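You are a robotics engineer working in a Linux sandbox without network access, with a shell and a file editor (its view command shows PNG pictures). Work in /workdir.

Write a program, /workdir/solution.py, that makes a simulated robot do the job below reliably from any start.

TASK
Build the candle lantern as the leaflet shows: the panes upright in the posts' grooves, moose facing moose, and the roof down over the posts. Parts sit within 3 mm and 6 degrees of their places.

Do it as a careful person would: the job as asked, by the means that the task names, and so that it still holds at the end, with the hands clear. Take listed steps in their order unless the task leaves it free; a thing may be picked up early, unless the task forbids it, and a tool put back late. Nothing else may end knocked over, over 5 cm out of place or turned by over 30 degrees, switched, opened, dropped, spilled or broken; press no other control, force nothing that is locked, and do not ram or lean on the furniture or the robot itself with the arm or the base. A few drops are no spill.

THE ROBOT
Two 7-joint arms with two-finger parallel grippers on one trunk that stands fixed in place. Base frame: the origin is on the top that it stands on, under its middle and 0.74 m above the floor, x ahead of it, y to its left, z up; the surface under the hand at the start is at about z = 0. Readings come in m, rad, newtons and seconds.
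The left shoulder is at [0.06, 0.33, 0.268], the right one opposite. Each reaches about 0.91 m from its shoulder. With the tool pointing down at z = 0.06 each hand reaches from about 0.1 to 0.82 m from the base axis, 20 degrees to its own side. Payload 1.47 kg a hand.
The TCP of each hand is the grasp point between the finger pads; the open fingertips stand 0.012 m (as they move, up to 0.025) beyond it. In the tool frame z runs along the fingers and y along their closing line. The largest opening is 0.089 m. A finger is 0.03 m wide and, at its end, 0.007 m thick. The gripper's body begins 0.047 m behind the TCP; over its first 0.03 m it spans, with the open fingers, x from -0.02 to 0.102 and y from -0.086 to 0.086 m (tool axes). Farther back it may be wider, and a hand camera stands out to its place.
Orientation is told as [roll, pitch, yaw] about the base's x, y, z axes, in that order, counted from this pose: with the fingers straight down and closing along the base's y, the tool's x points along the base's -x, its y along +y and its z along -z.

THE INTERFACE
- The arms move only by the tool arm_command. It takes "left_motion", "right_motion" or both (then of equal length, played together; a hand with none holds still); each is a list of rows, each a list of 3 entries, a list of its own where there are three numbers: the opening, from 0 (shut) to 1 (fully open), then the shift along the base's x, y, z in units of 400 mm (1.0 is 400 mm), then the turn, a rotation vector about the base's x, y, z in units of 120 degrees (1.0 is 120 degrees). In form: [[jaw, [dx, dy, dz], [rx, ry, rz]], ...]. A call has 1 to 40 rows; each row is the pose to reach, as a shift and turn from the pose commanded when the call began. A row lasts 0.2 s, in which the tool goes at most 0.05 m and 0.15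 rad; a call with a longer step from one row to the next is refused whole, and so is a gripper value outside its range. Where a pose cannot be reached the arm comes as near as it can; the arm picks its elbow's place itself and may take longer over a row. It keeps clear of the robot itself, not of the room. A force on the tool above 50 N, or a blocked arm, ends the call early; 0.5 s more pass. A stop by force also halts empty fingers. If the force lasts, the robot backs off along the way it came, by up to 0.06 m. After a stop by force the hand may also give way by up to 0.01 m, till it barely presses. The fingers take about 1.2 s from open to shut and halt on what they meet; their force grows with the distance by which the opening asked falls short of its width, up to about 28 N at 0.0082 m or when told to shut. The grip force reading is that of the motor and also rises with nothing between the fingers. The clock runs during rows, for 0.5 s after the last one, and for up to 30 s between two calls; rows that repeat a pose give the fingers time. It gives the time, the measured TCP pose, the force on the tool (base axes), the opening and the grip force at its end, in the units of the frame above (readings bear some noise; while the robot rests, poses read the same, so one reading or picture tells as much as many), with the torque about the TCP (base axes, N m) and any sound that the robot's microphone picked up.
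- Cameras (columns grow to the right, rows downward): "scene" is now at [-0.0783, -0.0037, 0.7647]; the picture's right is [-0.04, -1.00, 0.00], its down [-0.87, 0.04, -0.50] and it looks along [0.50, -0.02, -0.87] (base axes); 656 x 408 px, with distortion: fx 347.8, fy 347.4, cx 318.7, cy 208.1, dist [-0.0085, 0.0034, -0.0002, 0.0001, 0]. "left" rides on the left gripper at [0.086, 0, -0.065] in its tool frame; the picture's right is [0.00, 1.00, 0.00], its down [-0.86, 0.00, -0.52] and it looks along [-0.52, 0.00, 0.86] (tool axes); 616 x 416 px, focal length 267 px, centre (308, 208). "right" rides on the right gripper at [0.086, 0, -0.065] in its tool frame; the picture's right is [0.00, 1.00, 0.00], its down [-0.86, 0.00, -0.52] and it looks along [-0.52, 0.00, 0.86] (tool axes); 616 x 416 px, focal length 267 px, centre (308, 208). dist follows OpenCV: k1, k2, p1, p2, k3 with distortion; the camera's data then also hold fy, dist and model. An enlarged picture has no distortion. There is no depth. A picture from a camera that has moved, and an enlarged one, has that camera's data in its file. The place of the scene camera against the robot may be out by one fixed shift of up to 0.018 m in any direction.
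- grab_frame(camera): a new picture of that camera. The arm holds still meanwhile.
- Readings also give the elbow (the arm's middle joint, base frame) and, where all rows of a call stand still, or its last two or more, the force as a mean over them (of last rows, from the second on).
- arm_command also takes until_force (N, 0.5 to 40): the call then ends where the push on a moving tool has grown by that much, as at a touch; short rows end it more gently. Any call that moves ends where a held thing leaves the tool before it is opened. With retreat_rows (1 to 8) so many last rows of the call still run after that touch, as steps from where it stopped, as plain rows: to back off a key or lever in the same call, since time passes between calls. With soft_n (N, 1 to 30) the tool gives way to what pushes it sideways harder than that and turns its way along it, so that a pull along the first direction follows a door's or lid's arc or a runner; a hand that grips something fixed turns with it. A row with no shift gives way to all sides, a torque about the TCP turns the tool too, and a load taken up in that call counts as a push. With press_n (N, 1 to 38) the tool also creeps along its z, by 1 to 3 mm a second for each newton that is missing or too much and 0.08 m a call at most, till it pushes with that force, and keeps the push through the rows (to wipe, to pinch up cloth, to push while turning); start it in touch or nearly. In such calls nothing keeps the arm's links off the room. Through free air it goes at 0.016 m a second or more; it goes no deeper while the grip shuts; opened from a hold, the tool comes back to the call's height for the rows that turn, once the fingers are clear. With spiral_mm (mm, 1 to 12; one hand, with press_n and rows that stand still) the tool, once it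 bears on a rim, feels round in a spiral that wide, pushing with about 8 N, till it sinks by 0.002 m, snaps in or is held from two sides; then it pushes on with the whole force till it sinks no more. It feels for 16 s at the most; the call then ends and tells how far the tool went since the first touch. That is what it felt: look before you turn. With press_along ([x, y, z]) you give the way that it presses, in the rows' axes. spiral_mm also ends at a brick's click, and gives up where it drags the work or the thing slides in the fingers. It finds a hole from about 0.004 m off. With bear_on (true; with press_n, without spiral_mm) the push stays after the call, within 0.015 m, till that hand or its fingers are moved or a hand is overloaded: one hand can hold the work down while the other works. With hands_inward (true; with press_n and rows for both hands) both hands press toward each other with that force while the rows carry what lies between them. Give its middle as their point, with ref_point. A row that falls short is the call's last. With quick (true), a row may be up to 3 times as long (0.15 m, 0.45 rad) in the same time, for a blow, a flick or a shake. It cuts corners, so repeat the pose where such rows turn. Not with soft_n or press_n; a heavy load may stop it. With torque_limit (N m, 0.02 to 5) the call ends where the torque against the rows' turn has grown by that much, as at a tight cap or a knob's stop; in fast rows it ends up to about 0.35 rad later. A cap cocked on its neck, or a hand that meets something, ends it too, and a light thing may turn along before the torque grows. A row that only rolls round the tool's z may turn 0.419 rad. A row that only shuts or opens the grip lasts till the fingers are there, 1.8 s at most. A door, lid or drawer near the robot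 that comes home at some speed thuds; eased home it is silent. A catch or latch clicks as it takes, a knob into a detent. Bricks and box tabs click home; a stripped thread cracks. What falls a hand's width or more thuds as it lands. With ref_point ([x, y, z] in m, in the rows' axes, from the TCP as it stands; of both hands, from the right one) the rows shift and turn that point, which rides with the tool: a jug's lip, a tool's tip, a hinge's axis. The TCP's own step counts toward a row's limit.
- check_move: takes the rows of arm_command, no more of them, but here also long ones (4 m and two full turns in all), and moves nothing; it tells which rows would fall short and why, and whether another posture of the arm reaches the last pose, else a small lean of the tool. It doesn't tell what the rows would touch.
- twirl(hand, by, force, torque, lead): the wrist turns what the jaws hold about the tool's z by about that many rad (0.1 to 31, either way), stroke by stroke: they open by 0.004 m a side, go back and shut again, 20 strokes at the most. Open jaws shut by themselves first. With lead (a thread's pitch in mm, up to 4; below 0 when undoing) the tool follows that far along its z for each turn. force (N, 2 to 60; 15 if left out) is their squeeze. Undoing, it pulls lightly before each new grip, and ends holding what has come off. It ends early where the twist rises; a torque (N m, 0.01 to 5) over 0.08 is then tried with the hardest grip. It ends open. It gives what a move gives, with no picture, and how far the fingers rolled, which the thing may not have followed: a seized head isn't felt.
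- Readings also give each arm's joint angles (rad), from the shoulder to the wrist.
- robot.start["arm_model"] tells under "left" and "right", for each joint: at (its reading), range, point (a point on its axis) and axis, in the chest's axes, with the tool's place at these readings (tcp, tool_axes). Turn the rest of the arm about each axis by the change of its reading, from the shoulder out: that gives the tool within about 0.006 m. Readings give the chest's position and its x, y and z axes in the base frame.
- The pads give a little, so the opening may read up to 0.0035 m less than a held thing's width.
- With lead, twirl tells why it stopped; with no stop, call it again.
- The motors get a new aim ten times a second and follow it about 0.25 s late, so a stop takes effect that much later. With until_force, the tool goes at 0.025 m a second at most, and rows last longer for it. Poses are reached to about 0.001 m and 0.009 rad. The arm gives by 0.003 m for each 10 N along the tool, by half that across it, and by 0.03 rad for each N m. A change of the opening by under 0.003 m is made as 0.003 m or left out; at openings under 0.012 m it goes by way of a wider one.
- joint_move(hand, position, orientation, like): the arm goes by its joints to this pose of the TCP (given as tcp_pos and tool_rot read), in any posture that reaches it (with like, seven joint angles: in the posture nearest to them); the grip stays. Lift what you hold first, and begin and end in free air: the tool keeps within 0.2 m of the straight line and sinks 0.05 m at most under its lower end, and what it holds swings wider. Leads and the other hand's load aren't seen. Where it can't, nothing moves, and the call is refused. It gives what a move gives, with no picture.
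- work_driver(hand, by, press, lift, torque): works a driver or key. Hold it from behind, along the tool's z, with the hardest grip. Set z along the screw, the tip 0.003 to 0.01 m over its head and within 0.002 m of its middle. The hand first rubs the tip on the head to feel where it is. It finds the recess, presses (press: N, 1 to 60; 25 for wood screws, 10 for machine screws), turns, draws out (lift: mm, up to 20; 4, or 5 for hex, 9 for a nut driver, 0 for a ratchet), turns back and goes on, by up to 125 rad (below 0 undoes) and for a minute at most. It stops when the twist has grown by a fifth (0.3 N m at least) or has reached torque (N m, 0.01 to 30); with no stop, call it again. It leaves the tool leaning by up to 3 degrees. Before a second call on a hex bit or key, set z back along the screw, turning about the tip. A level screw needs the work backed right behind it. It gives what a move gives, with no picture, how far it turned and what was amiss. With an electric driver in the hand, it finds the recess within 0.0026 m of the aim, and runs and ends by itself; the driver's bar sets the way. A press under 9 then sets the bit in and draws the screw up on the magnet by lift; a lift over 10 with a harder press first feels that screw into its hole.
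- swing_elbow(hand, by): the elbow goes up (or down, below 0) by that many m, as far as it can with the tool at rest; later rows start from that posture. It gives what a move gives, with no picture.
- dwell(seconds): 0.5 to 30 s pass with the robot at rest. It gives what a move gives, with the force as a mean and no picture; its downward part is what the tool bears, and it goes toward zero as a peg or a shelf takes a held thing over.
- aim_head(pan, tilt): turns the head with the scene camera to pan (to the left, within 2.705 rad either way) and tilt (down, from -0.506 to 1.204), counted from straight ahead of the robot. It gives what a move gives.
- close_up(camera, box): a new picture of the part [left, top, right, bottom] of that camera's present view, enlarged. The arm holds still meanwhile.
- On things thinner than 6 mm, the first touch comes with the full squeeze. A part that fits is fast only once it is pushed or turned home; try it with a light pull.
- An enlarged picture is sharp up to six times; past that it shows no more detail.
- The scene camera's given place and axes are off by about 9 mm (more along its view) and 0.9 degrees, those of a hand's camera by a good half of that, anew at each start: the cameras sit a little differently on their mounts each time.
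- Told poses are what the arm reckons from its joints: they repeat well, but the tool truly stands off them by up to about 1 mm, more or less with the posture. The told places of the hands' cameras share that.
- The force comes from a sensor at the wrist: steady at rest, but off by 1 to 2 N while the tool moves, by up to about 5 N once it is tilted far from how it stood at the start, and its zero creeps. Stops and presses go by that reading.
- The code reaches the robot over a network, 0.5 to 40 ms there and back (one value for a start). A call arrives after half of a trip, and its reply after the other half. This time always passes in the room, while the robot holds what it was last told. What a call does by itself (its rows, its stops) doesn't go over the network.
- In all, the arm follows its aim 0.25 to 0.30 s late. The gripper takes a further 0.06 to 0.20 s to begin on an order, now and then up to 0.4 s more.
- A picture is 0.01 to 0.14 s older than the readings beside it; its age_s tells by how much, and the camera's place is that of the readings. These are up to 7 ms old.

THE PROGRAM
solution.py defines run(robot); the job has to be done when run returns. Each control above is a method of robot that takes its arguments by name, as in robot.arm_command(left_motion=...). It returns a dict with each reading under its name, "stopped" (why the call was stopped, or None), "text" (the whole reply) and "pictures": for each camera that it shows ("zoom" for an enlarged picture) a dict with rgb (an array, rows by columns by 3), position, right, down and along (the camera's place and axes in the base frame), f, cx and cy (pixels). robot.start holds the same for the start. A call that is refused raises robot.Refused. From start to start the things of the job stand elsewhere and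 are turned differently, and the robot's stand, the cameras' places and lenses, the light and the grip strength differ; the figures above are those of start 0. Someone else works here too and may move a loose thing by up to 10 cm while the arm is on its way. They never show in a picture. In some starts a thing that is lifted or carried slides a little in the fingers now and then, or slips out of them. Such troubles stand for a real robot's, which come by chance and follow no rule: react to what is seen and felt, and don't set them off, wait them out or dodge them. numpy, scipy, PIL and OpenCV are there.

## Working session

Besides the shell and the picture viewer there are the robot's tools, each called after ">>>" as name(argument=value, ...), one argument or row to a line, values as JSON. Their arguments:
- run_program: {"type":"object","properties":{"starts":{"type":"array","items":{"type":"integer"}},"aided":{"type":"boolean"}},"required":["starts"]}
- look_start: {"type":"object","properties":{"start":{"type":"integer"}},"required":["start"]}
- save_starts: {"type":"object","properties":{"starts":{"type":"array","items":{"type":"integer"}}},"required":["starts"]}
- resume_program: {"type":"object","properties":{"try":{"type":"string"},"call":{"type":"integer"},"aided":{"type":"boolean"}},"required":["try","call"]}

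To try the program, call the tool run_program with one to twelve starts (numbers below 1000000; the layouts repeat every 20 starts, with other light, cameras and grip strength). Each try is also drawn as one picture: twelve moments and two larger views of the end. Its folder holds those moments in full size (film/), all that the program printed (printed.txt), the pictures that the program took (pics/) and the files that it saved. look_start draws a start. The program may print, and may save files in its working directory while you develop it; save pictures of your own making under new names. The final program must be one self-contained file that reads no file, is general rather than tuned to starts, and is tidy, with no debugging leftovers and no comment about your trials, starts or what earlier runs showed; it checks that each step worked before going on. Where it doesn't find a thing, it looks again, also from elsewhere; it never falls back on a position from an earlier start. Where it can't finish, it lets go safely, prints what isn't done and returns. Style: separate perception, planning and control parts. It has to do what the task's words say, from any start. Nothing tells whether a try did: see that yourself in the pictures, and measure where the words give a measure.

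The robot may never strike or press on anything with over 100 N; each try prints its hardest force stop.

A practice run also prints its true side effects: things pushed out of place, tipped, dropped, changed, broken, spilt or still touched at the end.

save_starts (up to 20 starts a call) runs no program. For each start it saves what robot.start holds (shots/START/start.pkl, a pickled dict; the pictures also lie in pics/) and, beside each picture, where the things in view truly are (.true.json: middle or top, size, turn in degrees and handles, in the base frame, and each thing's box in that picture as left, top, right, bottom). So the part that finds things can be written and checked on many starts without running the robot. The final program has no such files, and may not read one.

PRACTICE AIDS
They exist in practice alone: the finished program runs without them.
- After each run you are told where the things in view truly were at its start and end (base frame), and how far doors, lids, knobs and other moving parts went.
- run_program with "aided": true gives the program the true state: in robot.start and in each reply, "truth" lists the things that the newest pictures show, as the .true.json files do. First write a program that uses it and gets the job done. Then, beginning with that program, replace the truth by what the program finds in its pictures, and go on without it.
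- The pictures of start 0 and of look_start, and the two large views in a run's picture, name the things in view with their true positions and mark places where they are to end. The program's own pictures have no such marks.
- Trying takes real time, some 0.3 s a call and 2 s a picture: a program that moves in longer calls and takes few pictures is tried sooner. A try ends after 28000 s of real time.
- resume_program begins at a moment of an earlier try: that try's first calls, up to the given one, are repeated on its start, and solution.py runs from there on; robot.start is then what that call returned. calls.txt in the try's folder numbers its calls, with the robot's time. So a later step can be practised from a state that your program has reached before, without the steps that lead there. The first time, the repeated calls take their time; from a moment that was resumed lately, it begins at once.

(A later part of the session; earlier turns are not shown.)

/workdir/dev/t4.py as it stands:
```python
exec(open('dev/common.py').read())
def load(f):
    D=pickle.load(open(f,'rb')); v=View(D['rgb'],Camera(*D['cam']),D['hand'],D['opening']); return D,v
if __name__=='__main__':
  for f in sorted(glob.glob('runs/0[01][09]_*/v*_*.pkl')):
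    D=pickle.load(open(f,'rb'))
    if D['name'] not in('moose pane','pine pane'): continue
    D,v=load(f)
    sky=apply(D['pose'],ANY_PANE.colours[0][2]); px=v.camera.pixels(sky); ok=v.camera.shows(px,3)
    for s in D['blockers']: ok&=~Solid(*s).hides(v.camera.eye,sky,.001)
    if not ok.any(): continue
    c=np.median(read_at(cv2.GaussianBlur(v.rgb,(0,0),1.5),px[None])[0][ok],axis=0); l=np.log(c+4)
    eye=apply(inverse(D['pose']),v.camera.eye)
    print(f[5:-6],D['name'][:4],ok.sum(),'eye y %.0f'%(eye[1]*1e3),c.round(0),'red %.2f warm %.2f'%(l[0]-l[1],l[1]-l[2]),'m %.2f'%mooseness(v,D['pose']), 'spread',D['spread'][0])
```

```bash
cd /workdir; cat dev/p3b_bench.py dev/p4_plan.py
```

```text
GOOD_FIT = 0.55


class Bench:
    """What is known of the things on the bench, and how pictures renew it."""

    def __init__(self):
        self.fixtures = [Thing(MAST, np.eye(4)), Thing(NEIGHBOUR, np.eye(4))]
        self.base = self.leaflet = None
        self.racks, self.parts, self.prints = [], [], {}

    def things(self, but=()):
        known = self.fixtures + [self.base, self.leaflet] + self.racks + self.parts
        return [thing for thing in known if thing is not None and thing not in but]

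    def standing_in(self, holder):
        return [part for part in self.parts if part.holder is holder]

    def blockers(self, view, thing, but=()):
        """The bodies that may hide parts of the thing."""
        near = [other for other in self.things(but=[thing, *but, *self.fixtures])
                if distance(other.pose, thing.pose) < 0.35]
        return view.fingers + [solid for other in near for solid in other.solids()]

    def whole(self, thing):
        """The shape of a thing with all that stands in it."""
        members = [(part.shape, part.place) for part in self.standing_in(thing)]
        if not members:
            return thing.shape
        return joined(thing.shape.name, [(thing.shape, np.eye(4))] + members, thing.shape.period)

    def pick_out(self, view, shape, low, high, yaws=None):
        """The best place of the shape that is on the bench, not in the leaflet's pictures."""
        fits = []
        for score, place in spot(view, shape, low, high, yaws):
            printed = self.leaflet and self.leaflet.solids()[0].gap(place[:3, 3] + 0.01 * UP) < 0
            if score > 0.4 and not printed:
                fit = EdgeFit(view, shape, place, on_bench(0.008, 0.12 if shape.period else 0),
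                              view.fingers).best()
                fits.append((score + fit.support / 2, fit))
        return max(fits, key=lambda pair: pair[0])[1] if fits else None

    def discover(self, view):
        """Finds everything in a picture of the whole bench.  Returns the names of what it lacks."""
        post_rack, pane_rack = Thing(POST_RACK, np.eye(4)), Thing(PANE_RACK, np.eye(4))
        candle, roof = Thing(CANDLE, np.eye(4)), Thing(ROOF, np.eye(4))
        panes = [Thing(SLOTTED_PANE, slot, pane_rack) for slot in PANE_SLOTS]
        self.base, self.leaflet, self.racks = Thing(BASE, np.eye(4)), None, [post_rack, pane_rack]
        self.parts = [candle, roof] + [Thing(PLAIN_POST, hole, post_rack) for hole in POST_HOLES] + panes
        fit = self.pick_out(view, LEAFLET, (0.35, -0.3), (0.7, 0.3), np.arange(-0.5, 0.51, 0.025))
        self.leaflet = Thing(LEAFLET, fit.pose) if fit else None
        lacking = []
        for thing in (self.base, post_rack, pane_rack, candle, roof):
            fit = self.pick_out(view, self.whole(thing), BENCH_LOW, BENCH_HIGH)
            if fit is None or fit.support < 0.45:
                lacking.append(thing.shape.name)
            else:
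                thing.place = fit.pose
        self.prints = {pane: mooseness(view, pane.pose) for pane in panes}
        self.name_panes()
        return lacking

    def name_panes(self):
        """The two reddest panes are the moose."""
        for pane, shape in zip(sorted(self.prints, key=self.prints.get), (PINE, PINE, MOOSE, MOOSE)):
            pane.shape = shape

    def follow(self, view, thing, reach=0.13, least=GOOD_FIT):
        """Finds an upright thing again that may have been moved.  Returns whether it did."""
        middle = thing.pose[:2, 3]
        yaws = yaw_of(thing.pose) + np.arange(-0.8, 0.81, 0.08) if thing.shape.period else None
        fit = self.pick_out(view, self.whole(thing), middle - reach, middle + reach, yaws)
        if fit is None or fit.support < least:
            return False
        thing.place = fit.pose
        return True

    def measure(self, view, thing, spread, frame=None, least=GOOD_FIT):
        """Renews the thing's pose from a close view.  Returns whether the thing was there."""
        fit = EdgeFit(view, thing.shape, thing.pose, spread, self.blockers(view, thing), frame).best()
        if fit.support < least:
            return False
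        thing.put(fit.pose, thing.holder)
        return True

    def measure_lantern(self, view, slack):
        """Renews the base's pose from the edges of the base and of the posts in it."""
        posts = [part for part in self.standing_in(self.base) if part.shape is POST]
        shape = joined("lantern", [(BASE, np.eye(4))] + [(POST, post.place) for post in posts])
        blockers = self.blockers(view, self.base, but=posts)
        fit = EdgeFit(view, shape, self.base.pose, on_bench(slack, 0.05), blockers).best()
        if fit.support >= GOOD_FIT:
            self.base.place = fit.pose
        return fit.support >= GOOD_FIT

    def measure_standing(self, view, thing, slack):
        """Measures a thing that stands on the bench, or one in a block together with the block."""
        if thing.holder is None:
            return self.measure(view, thing, on_bench(slack, 0.08 if thing.shape.period else 0))
        rack_seen = self.measure(view, thing.holder, on_bench(slack, 0.08), least=0.62)
        if thing.shape in PANES:
            spread = (0.005, 0.0005 if rack_seen else 0.004, 0, 0.06, 0, 0.02)
            if not self.measure(view, thing, spread, thing.pose @ pose((0, 0, 0.009))):
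                return False
            self.prints[thing] += 4 * mooseness(view, thing.pose)
            self.name_panes()
            return True
        if not self.measure(view, thing, on_bench(0.002 if rack_seen else 0.005, 0.05)):
            return False
        turned, clearness = groove_turn(view, thing.pose, self.blockers(view, thing))
        if clearness < 0.2:
            return False
        thing.shape = POST
        thing.put(turned, thing.holder)
        return True


# ======================================================================================
# Planning: which hand takes which part how, and which way it goes
# ======================================================================================

SHOULDERS = {"left": np.array([0.06, 0.33]), "right": np.array([0.06, -0.33])}
PARKED = {"left": upright(0.24, 0.54, 0.40, 2.2), "right": upright(0.24, -0.54, 0.40, -2.2)}
HOVER = 0.195      # with the TCP this high, the fingers pass over everything that stands
LEANS = (0.0, 0.35, -0.35)    # of the hand about its closing line, for places close to a shoulder


@dataclass
class Handling:
    """How a kind of part is taken."""
    height: float      # of the TCP above the part's foot
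    width: float       # between the pads
    opening: float     # on the way down and after letting go
    turns: tuple       # the yaws that the hand may have against the part


ROUND = tuple(np.arange(24) * np.pi / 12)
SQUARE = tuple(np.arange(4) * QUARTER)
HANDLING = {
    CANDLE: Handling(0.052, 0.036, 0.058, ROUND),
    POST: Handling(0.112, 0.020, 0.040, SQUARE),
    MOOSE: Handling(0.100, 0.003, 0.024, SQUARE[::2]),
    ROOF: Handling(0.066, 0.037, 0.060, SQUARE),
}
HANDLING[PLAIN_POST], HANDLING[PINE] = HANDLING[POST], HANDLING[MOOSE]


def bearing(side, point):
    dx, dy = point[:2] - SHOULDERS[side]
    return np.arctan2(dy, dx)


def wrist_angle(side, hand):
    """The wrist's roll for a hand that points down; its stops are at 0 and at a full turn."""
    return (yaw_of(hand) - bearing(side, hand[:3, 3])) % (2 * np.pi)


def strain(side, hand):
    """How awkward a pose is for an arm: below 1 it is easy, at infinity out of reach."""
    tcp, wrist = apply(hand, [(0, 0, 0), (0, 0, 0.2)])[:, :2]
    own, other = (min(np.linalg.norm(wrist - shoulder), np.linalg.norm(tcp - shoulder) + 0.06)
                  for shoulder in (SHOULDERS[side], SHOULDERS[side] * (1, -1)))
    roll = abs(wrist_angle(side, hand) - np.pi)
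    if not 0.125 < own < 0.78 or other < 0.125 or roll > np.pi - 0.3:
        return np.inf
    return (0.05 * roll + 2 * ramp(roll, np.pi - 0.8, np.pi - 0.3) + 4 * ramp(own, 0.23, 0.14)
            + 2 * ramp(own, 0.5, 0.78) + 5 * ramp(other, 0.24, 0.13) + 4 * lean_of(hand))


def clearance(hand, opening, things, load=()):
    """The least room between the things and the hand with the points of its load."""
    corners = apply(hand, np.vstack(hand_bodies(opening) + list(load)))
    room = 0.1
    for thing in things:
        if distance(hand, thing.pose) > thing.shape.radius + 0.3:
            continue
        points = apply(inverse(hand) @ thing.pose, thing.shape.skeleton)
        room = min([room] + [solid.gap(points).min() for solid in hand_solids(opening)]
                   + [solid.gap(corners).min() for solid in thing.solids()])
    return room


def cost_of(side, hand, opening, things):
    cost = strain(side, hand)
    if np.isfinite(cost):
        room = clearance(hand, opening, things)
        cost += np.inf if room < 0.003 else 6 * ramp(room, 0.025, 0.003) ** 2
    return cost


def straight(start, goal, step, turn_step=0.12):
    """Poses at even steps along the straight way, without the start."""
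    turn = np.linalg.norm(turn_between(start, goal))
    count = max(1, int(np.ceil(distance(start, goal) / step)), int(np.ceil(turn / turn_step)))
    return [blend(start, goal, (k + 1) / count) for k in range(count)]


def crossing(side, start, roll, goal, step=0.035, turn_step=0.125):
    """Poses on the way to the goal that go round the shoulders and the mast, and roll the wrist
    from its present angle within its range."""
    leans = [upright(0, 0, 0, -yaw_of(T)) @ T for T in (start, goal)]
    fine = []
    for share in np.linspace(0, 1, 61):
        point = start[:3, 3] + share * (goal[:3, 3] - start[:3, 3])
        for centre, keep in ((SHOULDERS["left"], 0.24), (SHOULDERS["right"], 0.24), (np.zeros(2), 0.22)):
            ends = [min(keep, np.linalg.norm(T[:2, 3] - centre)) for T in (start, goal)]
            keep = np.interp(share, (0, 0.3, 0.7, 1), (ends[0], keep, keep, ends[1]))
            keep = min(keep, max(ends) + distance(start, goal) / 4)
            away = point[:2] - centre
            point[:2] = centre + unit(away) * max(keep, np.linalg.norm(away))
        yaw = bearing(side, point) + roll + share * (wrist_angle(side, goal) - roll)
        T = upright(0, 0, 0, yaw) @ blend(*leans, share)
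        T[:3, 3] = point
        fine.append(T)
    lengths = np.cumsum([0] + [max(distance(a, b) / step, np.linalg.norm(turn_between(a, b)) / turn_step, 1e-9)
                               for a, b in zip(fine, fine[1:])])
    marks = np.interp(np.linspace(0, lengths[-1], int(lengths[-1]) + 2)[1:], lengths, np.arange(61))
    return [blend(fine[min(int(m), 59)], fine[min(int(m), 59) + 1], m - min(int(m), 59)) for m in marks]


def safe_height(way, least, opening, things, load):
    """The lowest height at which the hand and its load clear the things all along the way."""
    height = least
    for hand in way[::2] + way[-1:]:
        while height < 0.42 and clearance(at_height(hand, height), opening, things, load) < 0.022:
            height += 0.01
    return height


def hand_on(shape, turn, lean):
    """The hand's pose on a part, in the part's frame."""
    return upright(0, 0, HANDLING[shape].height, turn) @ pose(turn=(0, lean, 0))


def straightened(T):
    """The pose of a standing part once the fingers have set it upright on its foot."""
    return upright(*apply(T, (0, 0, 0.009))[:2], T[2, 3], yaw_of(T))


def in_fingers(shape, T):
    """The pose, in the hand's frame, that a part at T takes as the pads square it up."""
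    across = T[1, :3] * (1, 1, 0)
    if shape not in (CANDLE, ROOF):
        across *= np.abs(across) == np.abs(across).max()
    T = pose(turn=np.cross(T[:3, :3] @ unit(across), (0, 1, 0))) @ T
    T = shifted(T, (0, -T[1, 3], 0))
    return max(like_poses(shape, T), key=lambda like: like[0, 0]) if shape in PANES else T


def like_poses(shape, T):
    """The poses in which the shape is the same as in this one."""
    turns = np.arange(0, 2 * np.pi - 1e-6, shape.period) if shape.period else ROUND
    return [T @ upright(0, 0, 0, turn) for turn in turns]


@dataclass
class Plan:
    cost: float
    side: str
    part: Thing
    pick: np.ndarray     # the hand's pose when it takes the part
    seat: np.ndarray     # the part's final pose on the base
    put: np.ndarray      # the hand's pose when it lets go


def plans_for(bench, parts, seats, sides):
    """The ways to bring one of these parts to one of these seats, the easiest first."""
    plans = []
    for side, part in itertools.product(sides, parts):
        handling, others = HANDLING[part.shape], bench.things(but=[part])
        puts = {}
        for turn, lean in itertools.product(handling.turns, LEANS):
            pick = straightened(part.pose) @ hand_on(part.shape, turn, lean)
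            cost = cost_of(side, pick, handling.opening, others)
            if not np.isfinite(cost):
                continue
            for number, seat in enumerate(seats):
                for like in like_poses(part.shape, seat):
                    put = bench.base.pose @ like @ hand_on(part.shape, turn, lean)
                    key = number, round(yaw_of(put), 2), lean
                    if key not in puts:
                        puts[key] = cost_of(side, put, handling.opening, others)
                    roll = abs(wrist_angle(side, pick) - wrist_angle(side, put))
                    plans.append(Plan(cost + puts[key] + 0.05 * roll + 0.5 * sides.index(side),
                                      side, part, pick, like, put))
    return sorted((plan for plan in plans if np.isfinite(plan.cost)), key=lambda plan: plan.cost)


def easiest(side, choices):
    """The hand poses of these (extra cost, pose) pairs that seem in reach, the easiest first."""
    costs = [extra + strain(side, hand) + 5 * ramp(np.linalg.norm(apply(hand, (-0.04, 0, 0))[:2]), 0.22, 0.12)
             for extra, hand in choices]
    return [choices[k][1] for k in np.argsort(costs) if np.isfinite(costs[k])]


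def vantages(side, thing, yaw):
    """Hand poses from which to measure a thing, the handiest first.  A pane is seen from outside."""
    lowest = max(HOVER, thing.points()[:, 2].max() + 0.06)
    choices = []
    for turn, back, up in itertools.product(np.arange(-6, 6) * np.pi / 6, (0.03, 0.08), (0, 0.06)):
        hand = upright(*thing.pose[:2, 3], lowest + up, yaw + turn) @ pose((-back, 0, 0))
        extra = 0.4 * abs(turn) + 2 * back + up
        if thing.shape in PANES and thing.holder:
            outward = thing.pose[:3, 1] * np.sign(thing.pose[:3, 1] @ (thing.pose - thing.holder.pose)[:3, 3])
            hand = shifted(hand, 0.06 * outward * (1, 1, 0))
            aside = (hand @ CAMERA_MOUNT - thing.pose)[:3, 3] @ outward
            extra += 1.5 * ramp(aside, 0.11, 0.04) + 9 * (abs(aside) < 0.04)
        choices.append((extra, hand))
    return easiest(side, choices)


def calibration_poses(side, base):
    """For each of five stances round the base, near and far and off the middle, some hand poses."""
    stances = ((0.36, 0.03, 0.08), (HOVER, 0.0, -0.06), (0.36, 0.03, -0.08), (HOVER, 0.0, 0.06), (HOVER, 0.02, 0))
    for roll, (height, back, aside) in zip(np.linspace(1.0, 2 * np.pi - 1.0, 5), stances):
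        choices = []
        for turn, more, flip in itertools.product(np.arange(-3, 4) * 0.25, (0, 0.04, -0.04), (1, 0, -1)):
            hand = upright(*base[:2, 3], height, bearing(side, base[:3, 3]) + roll + turn)
            choices.append((abs(turn) + 8 * abs(more) + 0.3 * (1 - flip),
                            hand @ pose((-back - more, flip * aside, 0))))
        yield easiest(side, choices)


def pane_entry(mouth):
    """The poses that lead a pane into two grooves, one corner first.

    The grooves are barely wider apart than the pane, but a post gives way a little at its top.  So
    the tilted pane's low corner enters with room to spare, leans on its groove, and thereby makes
    room for the other one.  `mouth` is the pane's pose with its foot level with the posts' tops.
    """
    def tilted(inset, height, tilt):
        corner = pose((inset + GROOVE_FLOOR - POST_SPACING, 0, height), (0, -tilt, 0))
        return mouth @ corner @ pose((PANE_HALF, 0, 0))

    return [tilted(0.003, 0.003, 0.11), tilted(0.003, -0.005, 0.11), tilted(-0.0006, -0.005, 0.11),
            tilted(-0.0010, -0.005, 0.0), tilted(0.0005, -0.012, 0.0)]
```

```bash
cd /workdir; cat dev/p5_control.py dev/p6_job.py dev/p9_debug.py
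```

```text
# ======================================================================================
# Control: the arms and the cameras
# ======================================================================================

SHIFT_UNIT, TURN_UNIT, MOST_ROWS = 0.4, np.radians(120), 40
NO_SHAPE = Shape("hand", np.zeros((0, 2, 3)), [])


class Setback(Exception):
    """A step did not work; the job takes stock and tries again."""


class Arm:
    """One arm with its gripper and its camera."""

    def __init__(self, robot, side, bench):
        self.robot, self.side, self.bench = robot, side, bench
        self.hand = Thing(NO_SHAPE, np.eye(4))
        self.load = self.grip = None
        self.note(robot.start)
        self.aim, self.opening = self.hand.pose, min(self.width, FULL_OPENING)
        self.lens = Camera.of_picture(robot.start["pictures"][side])
        self.mount = CAMERA_MOUNT

    def note(self, reply):
        turn = Rotation.from_euler("xyz", reply[f"{self.side}_tool_rot"]).as_rotvec()
        self.hand.place = pose(reply[f"{self.side}_tcp_pos"], turn)
        self.width = reply[f"{self.side}_grip_width"]
        self.force = reply[f"{self.side}_force"][2]
        self.joints = reply[f"{self.side}_joint angles"]

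    @property
    def roll(self):
        """The wrist's angle, which the elbow may carry a little beyond the usual range."""
        by_joint = np.pi + (self.joints[6] if self.side == "left" else -self.joints[6])
        return by_joint + wrap(wrist_angle(self.side, self.aim) - by_joint)

    def rows(self, poses):
        rows, last = [], np.zeros(3)
        for T in poses:
            turn = turn_between(self.aim, T)
            turn = min((turn + k * 2 * np.pi * unit(turn) for k in (-1, 0, 1)),
                       key=lambda other: np.linalg.norm(other - last))
            shift = T[:3, 3] - self.aim[:3, 3]
            rows.append([self.opening / FULL_OPENING, (shift / SHIFT_UNIT).tolist(), (turn / TURN_UNIT).tolist()])
            last = turn
        return rows

    def can_follow(self, poses):
        try:
            return "fall short" not in self.robot.check_move(**{f"{self.side}_motion": self.rows(poses)})["text"]
        except self.robot.Refused:
            return False

    def follow(self, poses, guard=None):
        """Goes through the poses.  Returns False if a touch of `guard` newtons ended that early."""
        options = {"until_force": guard} if guard else {}
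        for first in range(0, len(poses), MOST_ROWS):
            piece = poses[first:first + MOST_ROWS]
            reply = self.robot.arm_command(**{f"{self.side}_motion": self.rows(piece)}, **options)
            self.note(reply)
            astray = (reply["stopped"] or distance(piece[-1], self.hand.pose) > 2 * MM
                      or np.linalg.norm(turn_between(piece[-1], self.hand.pose)) > 0.012)
            self.aim = blend(piece[-1], self.hand.pose, 1.0 if astray else 0.2)
            if self.load and self.width < HANDLING[self.load.shape].width / 2:
                lost, self.load = self.load, None
                lost.put(lost.pose)
                raise Setback(f"the {lost.shape.name} slipped out of the fingers")
            if reply["stopped"]:
                if guard:
                    return False
                raise Setback(f"the {self.side} arm was stopped: {reply['stopped']}")
        return True

    def go(self, goal, step=0.035, turn_step=0.12, guard=None):
        return self.follow(straight(self.aim, goal, step, turn_step), guard)

    def settle(self, goal, within=0.7 * MM):
        """Goes to the goal and takes out what the arm's friction leaves of the way.  Returns False
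        if it touched something."""
        if not self.go(goal, step=0.005, guard=4):
            return False
        for _ in range(2):
            miss = (goal - self.hand.pose)[:3, 3] * (1, 1, 0)
            if np.linalg.norm(miss) > within:
                self.follow([shifted(self.aim, miss)] * 2)
        return True

    def can_work_at(self, *hands):
        """Whether the arm gets to these poses, one after the other, with some room to spare."""
        way, roll = [self.aim], self.roll
        for hand in hands:
            above = at_height(hand, 0.28)
            way += crossing(self.side, way[-1], roll, above, 0.15, 0.7)
            way += [shifted(hand, shift) for shift in square(0.005, 0)] + [above]
            roll = wrist_angle(self.side, above)
        return self.can_follow(way[1:])

    def way_to(self, goal):
        """A way up, across above everything and down to the goal; None if the arm has none."""
        load = [apply(self.load.place, self.load.shape.skeleton[::3])] if self.load else []
        things = self.bench.things(but=[self.load] + self.bench.fixtures[:1])
        hangs = max((self.aim[2, 3] - apply(self.aim, points)[:, 2].min() for points in load), default=0)
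        least = safe_height(crossing(self.side, self.aim, self.roll, goal), max(HOVER, POST_TOP + 0.028 + hangs),
                            round(self.width, 3), things, load)
        for height in (least, least + 0.08):
            way = [self.aim]
            if self.aim[2, 3] < height - 2 * MM:
                way += straight(self.aim, at_height(self.aim, height), 0.035)
                way += way[-1:]
            way += crossing(self.side, way[-1], self.roll, at_height(goal, max(height, goal[2, 3])))
            if distance(way[-1], goal) > 0.1 * MM:
                way += way[-1:] + straight(way[-1], goal, 0.025)
            if self.can_follow(way[:0:-(len(way) // MOST_ROWS + 1)][::-1]):
                return way[1:]
        return None

    def visit(self, choices):
        """Goes to the first of these poses that the arm can reach.  Returns whether there was one."""
        for goal in choices[:12]:
            way = self.way_to(goal)
            if way:
                self.follow(way)
                if distance(self.hand.pose, goal) < 0.01:
                    return True
        return False

    def travel(self, goal):
        if not self.visit([goal]):
            raise Setback(f"the {self.side} arm finds no way")

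    def park(self):
        if distance(self.aim, PARKED[self.side]) > 0.02:
            self.travel(PARKED[self.side])

    def set_opening(self, opening):
        self.opening = opening
        self.follow([self.aim] * 2)

    def look(self, points):
        """An enlarged picture of these points."""
        box = self.lens.at(self.hand.pose @ self.mount).box_round(points)
        picture = self.robot.close_up(camera=self.side, box=box)["pictures"]["zoom"]
        camera = Camera.of_picture(picture)
        hand = camera.pose @ inverse(CAMERA_MOUNT)
        hand[:3, 3] = self.hand.pose[:3, 3]
        self.hand.place = hand
        return View(picture["rgb"], camera.at(hand @ self.mount), hand, round(self.width, 3))

    def look_at(self, *things, margin=0.012):
        points = np.vstack([thing.points()[::2] for thing in things])
        return self.look(np.vstack([points + shift for shift in square(margin, 0)]))


class Head:
    """The scene camera, which stays aimed at the bench."""

    def __init__(self, robot):
        self.robot = robot
        self.correction = np.eye(4)
        self.lens = None

    def aim(self, pan, tilt):
        self.robot.aim_head(pan=pan, tilt=tilt)
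        self.lens = Camera.of_picture(self.robot.grab_frame(camera="scene")["pictures"]["scene"])

    def look(self, points):
        box = self.lens.at(self.lens.pose @ self.correction).box_round(points)
        picture = self.robot.close_up(camera="scene", box=box)["pictures"]["zoom"]
        camera = Camera.of_picture(picture)
        return View(picture["rgb"], camera.at(camera.pose @ self.correction))

    def look_at_bench(self):
        return self.look([(x, y, z) for x, z in ((-0.03, 0), (0.62, 0.14)) for y in (-0.46, 0.46)])


# ======================================================================================
# The job
# ======================================================================================

class Job:
    def __init__(self, robot):
        self.robot, self.bench, self.head = robot, Bench(), Head(robot)
        self.arms = {side: Arm(robot, side, self.bench) for side in SHOULDERS}
        self.busy = "left"

    def use(self, side):
        """The arm of this side, once the other one is out of its way."""
        for other, arm in self.arms.items():
            if other != side:
                arm.park()
        self.busy = side
        return self.arms[side]

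    # ---- getting to know the bench ----

    def survey(self):
        for arm in self.arms.values():
            arm.park()
        for pan, tilt in ((0, 1.1), (0.15, 1.0), (-0.15, 1.2)):
            self.head.aim(pan, tilt)
            view = self.head.look_at_bench()
            lacking = self.bench.discover(view)
            if not lacking:
                return view
        raise Setback("not found: " + ", ".join(lacking))

    def calibrate(self, arm, slack):
        """Learns where the hand's camera sits from pictures of the base, and measures the base."""
        base, views, sightings = self.bench.base, [], []
        for choices in calibration_poses(arm.side, base.pose):
            if not arm.visit(choices):
                continue
            view = arm.look_at(base, margin=0.02 if sightings else slack + 0.02)
            if not sightings and not self.bench.follow(view, base, slack + 0.015, least=0.3):
                continue
            fit = base_in_camera(view, base.pose, 0.014, 0.014, self.bench.blockers(view, base))
            if fit.support > GOOD_FIT:
                views.append(view)
                sightings.append((view.hand, fit.pose))
                arm.mount, base.place, _ = calibrate_mount(sightings, CAMERA_MOUNT)
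        if len(views) < 3:
            raise Setback("the base is not where it was seen")
        sightings = []
        for view in views:
            view.camera = view.camera.at(view.hand @ arm.mount)
            fit = base_in_camera(view, base.pose, 0.002, 0.003, self.bench.blockers(view, base))
            sightings.append((view.hand, fit.pose))
        arm.mount, base.place, errors = calibrate_mount(sightings, CAMERA_MOUNT)
        if errors.max() > 1.0 * MM:
            raise Setback("the pictures of the base disagree")

    def prepare(self):
        overview = self.survey()
        base = self.bench.base
        close = self.head.look(apply(base.pose, square(BASE_HALF + 0.02, 0.01)))
        seen = base_in_camera(close, base.pose, 0.008, 0.04, self.bench.blockers(close, base))
        self.calibrate(self.use("right"), 0.04)
        if seen.support > GOOD_FIT:
            camera = base.pose @ inverse(seen.pose)
            self.head.correction = inverse(self.head.lens.pose) @ camera
            measured = base.place
            if self.bench.discover(View(overview.rgb, overview.camera.at(camera))):
                raise Setback("the bench looks different")
            self.bench.base.place = measured
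        self.calibrate(self.use("left"), 0.01)

    def take_stock(self):
        for arm in self.arms.values():
            arm.park()
        view = self.head.look_at_bench()
        for thing in [self.bench.base] + self.bench.racks + self.bench.standing_in(None):
            self.bench.follow(view, thing)

    # ---- taking a part ----

    def choose(self, parts, seats):
        """The easiest plan that the robot confirms it can reach."""
        sides = sorted(SHOULDERS, key=lambda side: side != self.busy)
        out_of_reach, tried = set(), 0
        for plan in plans_for(self.bench, parts, seats, sides):
            ends = {(plan.side, *hand.round(2).flat): hand for hand in (plan.pick, plan.put)}
            if out_of_reach & ends.keys():
                continue
            arm = self.use(plan.side)
            if arm.can_work_at(plan.pick, plan.put):
                return plan
            out_of_reach |= {key for key, hand in ends.items() if not arm.can_work_at(hand)}
            tried += 1
            if tried > 60:
                break
        raise Setback(f"no way to reach the {parts[0].shape.name}")

    def inspect(self, arm, thing, yaw, measure):
        """Looks at a thing from close by, if need be from a second side, till `measure` accepts the
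        picture.  Returns whether it did."""
        choices = vantages(arm.side, thing, yaw)
        for _ in range(2):
            if not arm.visit(choices):
                break
            if measure(arm.look_at(thing, thing.holder or thing, margin=0.02)):
                return True
            choices = [hand for hand in choices if abs(wrap(yaw_of(hand) - yaw_of(arm.aim))) > 0.9]
        return False

    def pick(self, arm, part, hand):
        handling = HANDLING[part.shape]
        arm.opening = handling.opening
        arm.travel(shifted(hand, (0, 0, 0.055)))
        arrived = arm.go(hand, step=0.005, guard=6)
        spread = (0, 0.003, 0, 0, 0, 0.03) if part.shape in PANES else on_bench(0.003, 0.03)
        if not (arrived and self.bench.measure(arm.look_at(part), part, spread)):
            raise Setback(f"the {part.shape.name} is not between the fingers")
        arm.set_opening(0.0)
        if abs(arm.width - handling.width) > min(0.004, handling.width / 2):
            arm.set_opening(handling.opening)
            raise Setback(f"the fingers missed the {part.shape.name}")
        part.place, part.holder = in_fingers(part.shape, inverse(arm.hand.pose) @ part.pose), arm.hand
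        arm.load, arm.grip = part, part.place
        arm.go(shifted(arm.aim, (0, 0, 0.025)), step=0.006)

    # ---- fitting it ----

    def measure_load(self, arm):
        part = arm.load
        part.place = arm.grip
        view = arm.look_at(Thing(PANE_END, part.place, arm.hand) if part.shape in PANES else part, margin=0.022)
        fit = held_part(view, part.shape, part.pose)
        if fit.support < GOOD_FIT:
            raise Setback(f"the {part.shape.name} is not as it was in the fingers")
        part.put(fit.pose, arm.hand)

    def measure_seat(self, arm, posts):
        """Measures the lantern, and returns the middle between the tops of these posts."""
        base = self.bench.base
        view = arm.look_at(base, *posts)
        if not self.bench.measure_lantern(view, 0.006):
            raise Setback("the base is not where it was seen")
        tops = []
        for post in posts:
            fit = EdgeFit(view, POST, post.pose, (0, 0, 0, 0.02, 0.02, 0.03), self.bench.blockers(view, post),
                          post.pose @ pose((0, 0, TENON))).best()
            tops.append(apply(fit.pose if fit.support > GOOD_FIT else post.pose, (0, 0, POST_LENGTH)))
        return np.mean(tops, axis=0) if posts else None

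    def posts_near(self, seat, reach):
        return [part for part in self.bench.standing_in(self.bench.base)
                if part.shape is POST and np.linalg.norm((part.place - seat)[:2, 3]) < reach]

    def insert(self, arm, seat):
        """Brings the held part down into its seat.  Returns whether it got there."""
        part, base = arm.load, self.bench.base
        is_pane = part.shape in PANES
        posts = self.posts_near(seat, 0.05) if is_pane else []
        mouth = {CANDLE: CUP_TOP, POST: BASE_TOP}.get(part.shape, POST_TOP)

        def holding(T):
            return T @ inverse(part.place)

        hover = holding(at_height(base.pose @ seat, mouth + 0.028))
        aside = [shifted(hover, step * unit(hover[:3, 0] * (1, 1, 0))) for step in (0.035, 0.02)]
        if not arm.visit(aside * (part.shape is ROOF) + [hover]):
            raise Setback(f"no way to bring the {part.shape.name}")
        self.measure_load(arm)
        between_tops = self.measure_seat(arm, posts)
        goal = base.pose @ seat
        entry = at_height(goal, mouth)
        if is_pane:
            entry[:2, 3] = between_tops[:2]
            way = pane_entry(entry)
        else:
            way = [shifted(entry, (0, 0, 0.004)), shifted(entry, (0, 0, -0.005))]
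        if part.shape is ROOF:
            arm.go(holding(shifted(entry, (0, 0, 0.018))), step=0.02)
        unloaded = arm.force
        if arm.settle(holding(way[0])) and all(arm.go(holding(T), 0.0015, 0.015, guard=4 if is_pane else 6)
                                               and not (is_pane and arm.force - unloaded > 1.8) for T in way[1:]):
            above = shifted(holding(goal), (0, 0, 0.004))
            poses = straight(arm.aim, above, 0.005) if above[2, 3] < arm.aim[2, 3] else [arm.aim]
            arm.follow(poses + straight(poses[-1], shifted(above, (0, 0, -0.007)), 0.001), guard=6)
        if part.pose[2, 3] - goal[2, 3] < 0.003:
            return True
        arm.go(at_height(arm.aim, hover[2, 3]), step=0.008)
        return False

    def let_go(self, arm, seat):
        part, arm.load = arm.load, None
        part.place, part.holder = seat, self.bench.base
        arm.set_opening(HANDLING[part.shape].opening)
        arm.go(shifted(arm.aim, (0, 0, 0.04)), step=0.012)

    def is_seated(self, view, part):
        seat = part.place
        self.bench.measure_lantern(view, 0.006)
        seen = self.bench.measure(view, part, (0.002, 0.002, 0, 0.02, 0.02, 0.04 if part.shape.period else 0))
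        part.place = seat
        return seen

    def fit_one(self, shapes, seats):
        parts = [part for part in self.bench.parts if part.shape in shapes and part.holder is not self.bench.base]
        plan = self.choose(parts, seats)
        arm, part = self.use(plan.side), plan.part
        arm.opening = HANDLING[part.shape].opening
        if not self.inspect(arm, part, yaw_of(plan.pick), lambda view: self.bench.measure_standing(view, part, 0.012)):
            raise Setback(f"the {part.shape.name} is not where it was seen")
        if part.shape not in shapes:
            raise Setback("that pane shows the other picture")
        plan = self.choose([part], seats)
        arm = self.use(plan.side)
        self.pick(arm, part, plan.pick)
        seat = min(like_poses(part.shape, plan.seat),
                   key=lambda like: abs(wrap(yaw_of(self.bench.base.pose @ like @ inverse(part.place)) - yaw_of(plan.put))))
        if not any(self.insert(arm, seat) for _ in range(4)):
            raise Setback(f"the {part.shape.name} does not go in")
        self.let_go(arm, seat)
        if not self.inspect(arm, part, yaw_of(arm.aim), lambda view: self.is_seated(view, part)):
            raise Setback(f"the {part.shape.name} is not in its seat")

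    def next_step(self):
        """The kinds of part and the free seats of the leaflet's next step, or None at the end."""
        seated = self.bench.standing_in(self.bench.base)

        def free(seats):
            return [seat for seat in seats if all(distance(seat, part.place) > 0.01 for part in seated)]

        moose = [part for part in seated if part.shape is MOOSE]
        facing = [seat for seat in PANE_SEATS if all(not 0.01 < distance(seat, pane.place) < 0.08 for pane in moose)]
        steps = (((CANDLE,), [CANDLE_SEAT]), ((POST, PLAIN_POST), POST_SEATS), ((MOOSE,), facing),
                 ((PINE,), PANE_SEATS), ((ROOF,), [ROOF_SEAT]))
        return next(((shapes, free(seats)) for shapes, seats in steps if free(seats)), None)

    def run(self):
        self.prepare()
        setbacks = 0
        while self.next_step() and setbacks < 3:
            try:
                self.fit_one(*self.next_step())
            except Setback as setback:
                print("setback:", setback)
                setbacks += 1
                if any(arm.load for arm in self.arms.values()):
                    break
                self.take_stock()
        for arm in self.arms.values():
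            arm.park()


def run(robot):
    Job(robot).run()


# ---------------- DEBUG (dev only) ----------------
import re as _re, time as _time, pickle as _pickle, sys as _sys
np.set_printoptions(suppress=True, precision=2, linewidth=200)
_LOG = open('log.txt', 'w'); _N = [0]; _T0 = _time.time(); _TRUTH = {}; _CALLS = [0]
def _log(*a): print('%4.0f c%d' % (_time.time() - _T0, _CALLS[0]), *a, file=_LOG, flush=True)
def _p(T): return '%s y%.1f r%s' % ((T[:3, 3] * 1e3).round(1), np.degrees(yaw_of(T)), (np.array([-T[1, 2], T[0, 2]]) * 1e3).round(0))
_best = EdgeFit.best
def _best2(self):
    f = _best(self); v = self.view
    if not hasattr(v, 'number'): v.number = _N[0]; _N[0] += 1; v.drawn = v.rgb.astype(np.uint8).copy(); v.lines = 0
    P, N = visible_edges(v.camera, self.shape, f.pose, self.blockers, 2000)
    if len(P):
        uv = v.camera.pixels(apply(f.pose, P)); found = v.nearest_edges(uv, N, 1.5)[1]
        for (a, b), ok in zip(np.rint(uv).astype(int), found): v.drawn[b, a] = (0, 255, 255) if ok else (0, 0, 255)
    v.lines += 1
    cv2.putText(v.drawn, '%d %s %.2f' % (v.number, self.shape.name, f.support), (4, 13 * v.lines), 0, .4, (255, 255, 255), 1)
    cv2.imwrite('v%03d.png' % v.number, v.drawn[..., ::-1])
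    d = inverse(self.frame) @ f.pose @ inverse(self.inner)
    _log('   fit v%d %s s%.2f n%d' % (v.number, self.shape.name, f.support, len(P)), _p(f.pose), 'd', (d[:3, 3] * 1e3).round(1), (Rotation.from_matrix(d[:3, :3]).as_rotvec() * 1e3).round(0))
    _pickle.dump(dict(rgb=v.rgb.astype(np.uint8), cam=(v.camera.pose, v.camera.f, v.camera.centre, v.camera.size), hand=v.hand, opening=v.opening, name=self.shape.name, guess=self.frame @ self.inner, frame=self.frame, spread=self.spread, pose=f.pose,
        blockers=[(s.normals, s.offsets) for s in self.blockers]), open('v%03d_%d.pkl' % (v.number, v.lines), 'wb')) if v.lines < 4 else None
    return f
EdgeFit.best = _best2
class _Spy:
    def __init__(s, r): s.r = r; s.start = r.start; s.Refused = r.Refused
    def __getattr__(s, n):
        def call(**k):
            try: r = getattr(s.r, n)(**k)
            except s.r.Refused as e:
                _log('REFUSED', n, e); raise
            _CALLS[0] += 1
            if n == 'close_up' and 'truth' in r:
                for arm in _JOB[0].arms.values():
                    if arm.load:
                        ts = [t for t in r['truth'] if np.linalg.norm(np.array(t['centre']) - arm.hand.pose[:3, 3]) < 0.085]
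                        for t in ts: _log('   TRUE in hand', t['name'], apply(inverse(arm.hand.pose), t['centre']) * 1e3, 'tilt', t.get('tilt'), 'yaw', round(np.degrees(wrap(np.radians(t['yaw']) - yaw_of(arm.hand.pose)))))
            if n == 'arm_command':
                for h in ('left', 'right'):
                    if h + '_motion' in k:
                        _log(' ', h[0], len(k[h + '_motion']), 'g%s' % k['until_force'] if 'until_force' in k else '', 't%.1f' % r['t'], (np.array(r[h + '_tcp_pos']) * 1e3).round(1), r[h + '_tool_rot'], 'F', r[h + '_force'], 'w', r[h + '_grip_width'], ('STOP ' + str(r['stopped']) + ' || ' + ('' if 'as much as was asked' in r['stopped'] else r['text'][:600].replace('\n', ' '))) if r['stopped'] else '', 'SHORT' if 'short' in r['text'] else '')
                for l in r['text'].split('\n'):
                    if 'sound' in l or 'heard' in l or 'short' in l: _log('    TEXT', l[:300])
            elif n == 'check_move':
                if 'fall short' in r['text']: _log('  check', _re.sub(r'row [0-9, ]+ ', '', r['text'][:400].replace('\n', ' '))[:200])
            elif n not in ('close_up', 'grab_frame'): _log(' ', n, r.get('stopped'))
            return r
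        return call
def _trace(cls, name):
    f = getattr(cls, name)
    def g(*a, **k):
        _log(name.upper(), *[x.side if isinstance(x, Arm) else x.shape.name if isinstance(x, Thing) else '' for x in a[1:]])
        try: r = f(*a, **k)
        except Setback as e:
            if not hasattr(e, 'told'): e.told = 1; _log('SETBACK', e)
            raise
        if name == 'calibrate': d = inverse(CAMERA_MOUNT) @ a[1].mount; _log('mount', d[:3, 3] * 1e3, Rotation.from_matrix(d[:3, :3]).as_rotvec() * 1e3, _p(a[0].bench.base.pose))
        if name == 'choose': _log('plan %.2f' % r.cost, r.side, _p(r.pick), _p(r.put))
        if name == 'measure_load': _log('grip', _p(a[1].load.place))
        if name == 'insert': _log('inserted', r, _p(inverse(a[0].bench.base.pose) @ a[1].load.pose) if a[1].load else '')
        return r
    setattr(cls, name, g)
for _n, _f in list(vars(Job).items()):
    if callable(_f) and _n not in ('__init__', 'use', 'next_step', 'posts_near', 'run', 'measure_seat', 'is_seated'): _trace(Job, _n)
_cal = calibrate_mount
def calibrate_mount(*a):
    r = _cal(*a); _log('   errors', r[2] * 1e3); return r
_JOB = []; _init = Job.__init__
def _init2(s, r): _JOB.append(s); _init(s, r)
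Job.__init__ = _init2
_SNAP = True
def _snapshot(robot):
    job = _JOB[0]
    if not job.next_step(): return
    v = job.head.look_at_bench()
    _pickle.dump(dict(rgb=v.rgb.astype(np.uint8), cam=(v.camera.pose, v.camera.f, v.camera.centre, v.camera.size), things=[(t.shape.name, t.pose) for t in job.bench.things()]), open('end.pkl', 'wb'))
_run = run
def run(robot):
    _run(_Spy(robot))
    if _SNAP: _snapshot(robot)
    print('real %.0fs, %d calls' % (_time.time() - _T0, _CALLS[0]))
```

```bash
cd /workdir; cat dev/common.py; echo ------; cat dev/t3.py; echo ------; cat dev/t6.py; echo -----; cat dev/mkset.py; cat lg; cat ctx; ls runs; ls shots | head -50; nproc
```

```text
import glob,pickle,json,re,time,sys
for _f in ('p1_geom','p2_shapes','p3_percept','p3b_bench','p4_plan','p5_control'): exec(open(f'/workdir/dev/{_f}.py').read())
from PIL import Image
np.set_printoptions(suppress=True,precision=3,linewidth=200)
def overlay(view,items,blockers=(),text=''):
    im=view.rgb.astype(np.uint8).copy()
    for shape,T in items:
        P,N=visible_edges(view.camera,shape,T,blockers,2000)
        if not len(P): continue
        uv=view.camera.pixels(apply(T,P)); off,found=view.nearest_edges(uv,N,1.5)
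        for (u,v),f in zip(np.rint(uv).astype(int),found): im[v:v+1,u:u+1]=(0,255,255) if f else (0,0,255)
    cv2.putText(im,text,(4,14),0,.45,(255,255,255),1)
    return im
def sheet(ims,out,cols=3):
    ims=[np.pad(i[:416,:656],((0,416-min(416,i.shape[0])),(0,0),(0,0)))[:,:616] if i.shape[1]>=616 else i for i in ims]
    while len(ims)%cols: ims.append(ims[0]*0)
    Image.fromarray(np.vstack([np.hstack(ims[i:i+cols]) for i in range(0,len(ims),cols)])).save(out)
def truth_of(S):
    return json.load(open(f'/workdir/shots/{S%20}/pics/000_scene.true.json'))['things']
def load(f):
    D=pickle.load(open(f,'rb')); v=View(D['rgb'],Camera(*D['cam']),D['hand'],D['opening']); return D,v
------
exec(open('dev/common.py').read())
for f in sorted(glob.glob('runs/008_*/survey.pkl')):
    S=int(re.search(r'start(\d+)',f).group(1)); D=pickle.load(open(f,'rb')); p=D['zoom']; tr=truth_of(S)+D['truth']
    v=View(p['rgb'],Camera.of_picture(p)); t0=time.time(); B=Bench(); lack=B.discover(v)
    ok=all(min((t for t in tr if t['name'].endswith(' pane')),key=lambda t:np.linalg.norm(t['centre'][:2]-q.pose[:2,3]+B.racks[1].pose[:2,3]-[u for u in tr if u['name']=='pane block'][0]['centre'][:2]))['name']==q.shape.name for q in B.parts[6:])
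    o='%2d %s %s %.1fs cal %d %d'%(S,lack,ok,time.time()-t0,*[sum(bool(c) for c in calibration_poses(s,B.base.pose)) for s in SHOULDERS])
    for parts,seats in(([B.parts[0]],[CANDLE_SEAT]),(B.parts[2:6],POST_SEATS),([q for q in B.parts if q.shape is MOOSE],PANE_SEATS),([B.parts[1]],[ROOF_SEAT])):
        t0=time.time(); pl=plans_for(B,parts,seats,['left','right'])
        o+=' | %s %d'%(parts[0].shape.name[:4],len(pl))
        if pl: o+=" %s %.2f l%.1f room %.0f %.1fs"%(pl[0].side[0],pl[0].cost,lean_of(pl[0].pick),1e3*clearance(pl[0].pick,HANDLING[parts[0].shape].opening,B.things(but=[pl[0].part])),time.time()-t0)
    print(o)
------
exec(open("dev/common.py").read())
cases=pickle.load(open('dev/cases.pkl','rb')); rng=np.random.default_rng(0)
SH={'post':POST,'candle':CANDLE,'roof':ROOF,'pane':MOOSE,'pane block':PANE_RACK,'post block':POST_RACK}; H={'post':.0645,'candle':.03,'roof':.035,'pane':.056}
def one(kind,f,t):
    D,v=load(f); bl=[Solid(*s) for s in D['blockers']]; ph,name=kind.split(' ',1); sh=SH[name]
    if ph=='held':
        g=v.hand@pose((rng.uniform(-1,1)*.0015,0,0))@inverse(v.hand)@D['guess']; r=held_part(v,sh,g)
        e=(apply(inverse(v.hand)@r.pose,(0,0,H[name]))-t); return e*1e3,r,v,sh,v.fingers
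    g=shifted(D['guess'],(*rng.uniform(-1,1,2)*.0015,0)); fr=g; sp=D['spread']
    if ph=='inspect' and name=='post': sh=PLAIN_POST; sp=on_bench(.006,.05)
    if ph=='inspect' and name=='pane':
        g=upright(*(t['centre'][:2]+rng.uniform(-1,1,2)*.003),.006,np.radians(t['yaw'])); fr=g@pose((0,0,.009)); sp=(.006,.005,0,.045,0,.02); sh=SLOTTED_PANE
    r=EdgeFit(v,sh,g,sp,bl,fr).best(); c=apply(r.pose,(0,0,H.get(name,0)))
    return v.hand[:3,:3].T@((c-t['centre'])*(1,1,0))*1e3 if name!='pane' else r.pose[:3,:3].T@((c-t['centre'])*(1,1,0))*1e3,r,v,sh,bl
if __name__=='__main__':
  for kind in sorted({c[0] for c in cases}):
    if len(sys.argv)>1 and not re.search(sys.argv[1],kind): continue
    R=[(one(*c)[:2],c[1]) for c in [c for c in cases if c[0]==kind][:60]]; E=np.array([r[0][0] for r in R]); s=np.array([r[0][1].support for r in R])
    k=np.argsort(-np.abs(E).max(1))[:3]
    print('%-19s n%2d'%(kind,len(R)),'mean',E.mean(0).round(1),'sd',E.std(0).round(2),'s %.2f %.2f'%(s.min(),np.median(s)),*[f"{R[i][1][6:-4].replace('_start','s')}{E[i].round(1)}" for i in k],flush=True)
-----
exec(open("dev/common.py").read())
exec(open('dev/t4.py').read().split("if __name__")[0])
cases=[]
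for run in sorted(glob.glob('runs/01[34]_*')):
    S=int(run.split('start')[1]); tr=truth_of(S); L=open(run+'/log.txt').read().split('\n'); phase=None; seen={}
    for i,l in enumerate(L):
        m=re.match(r'\s*\d+ c\d+ ([A-Z_]+)\b',l)
        if m and m.group(1) in('INSPECT','PICK','MEASURE_LOAD','LET_GO','TAKE_STOCK','INSERT','FIT_ONE'): phase='seated' if m.group(1)=='INSPECT' and phase=='LET_GO' else m.group(1)
        if 'SETBACK' in l: break
        m=re.search(r'fit v(\d+) ([a-z ]+) s[01]',l)
        if not m: continue
        n,name=int(m.group(1)),m.group(2); seen[n]=seen.get(n,0)+1; f=f'{run}/v{n:03d}_{seen[n]}.pkl'
        if phase=='MEASURE_LOAD' and seen[n]==1 and name in('post','candle','roof'):
            t=[x for x in L[i-3:i] if 'TRUE' in x and name in x]
            if t: cases.append(('held '+name,f,np.array(re.search(r'\[(.*)\]',t[-1]).group(1).split(),float)/1e3))
        elif phase in('INSPECT','PICK') and seen[n]<4:
            D=pickle.load(open(f,'rb')); c=[t for t in tr if name.split()[-1] in t['name'] and ('block' in name)==('block' in t['name'])]
            t=min(c,key=lambda t:np.linalg.norm(t['centre'][:2]-D['pose'][:2,3]))
            if np.linalg.norm(t['centre'][:2]-D['pose'][:2,3])<.02: cases.append((phase.lower()+' '+name.replace('moose ','').replace('pine ',''),f,t))
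pickle.dump(cases,open('dev/cases.pkl','wb'))
import collections; print(collections.Counter(c[0] for c in cases))
#!/bin/bash
# lg RUN PATTERN [N] : compact log
grep -E "$2" runs/$1*/log.txt | sed -E 's/ +/ /g; s/\[ /[/g; s/STOP stopped in (row [0-9]+).*asked.*/TOUCH \1/; s/r\[-?0\. -?0\.\]//g; s/^runs\/[0-9]+_start([0-9]+)\/log.txt:/S\1/' | cut -c1-${W:-170} | tail -n ${3:-200}
#!/bin/bash
# ctx RUN PATTERN BEFORE AFTER [nth]
f=$(ls runs/$1/log.txt); n=$(grep -nE "$2" $f | sed -n ${5:-1}p | cut -d: -f1)
sed -n "$((n-$3)),$((n+$4))p" $f | sed -E 's/^ *[0-9]+ //; s/ +/ /g; s/\[ /[/g; s/STOP stopped in (row [0-9]+).*asked.*/TOUCH \1/; s/r\[-?0\. -?0\.\]//g; s/ t[0-9.]+ / /' | cut -c1-${W:-175}
002_start0
003_start0
004_start0
005_start0
006_start0
007_start3
008_start0
008_start1
008_start2
008_start20
008_start21
008_start3
008_start4
008_start5
008_start6
008_start7
008_start8
008_start9
009_start0
010_start1
010_start2
010_start3
010_start4
010_start5
010_start6
011_start2
012_start2
013_start2
013_start3
013_start4
013_start7
013_start8
013_start9
014_start20
014_start21
014_start22
014_start23
014_start24
014_start25
014_start26
014_start27
014_start28
014_start29
0
1
2
3
4
5
6
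7
8
9
2
```

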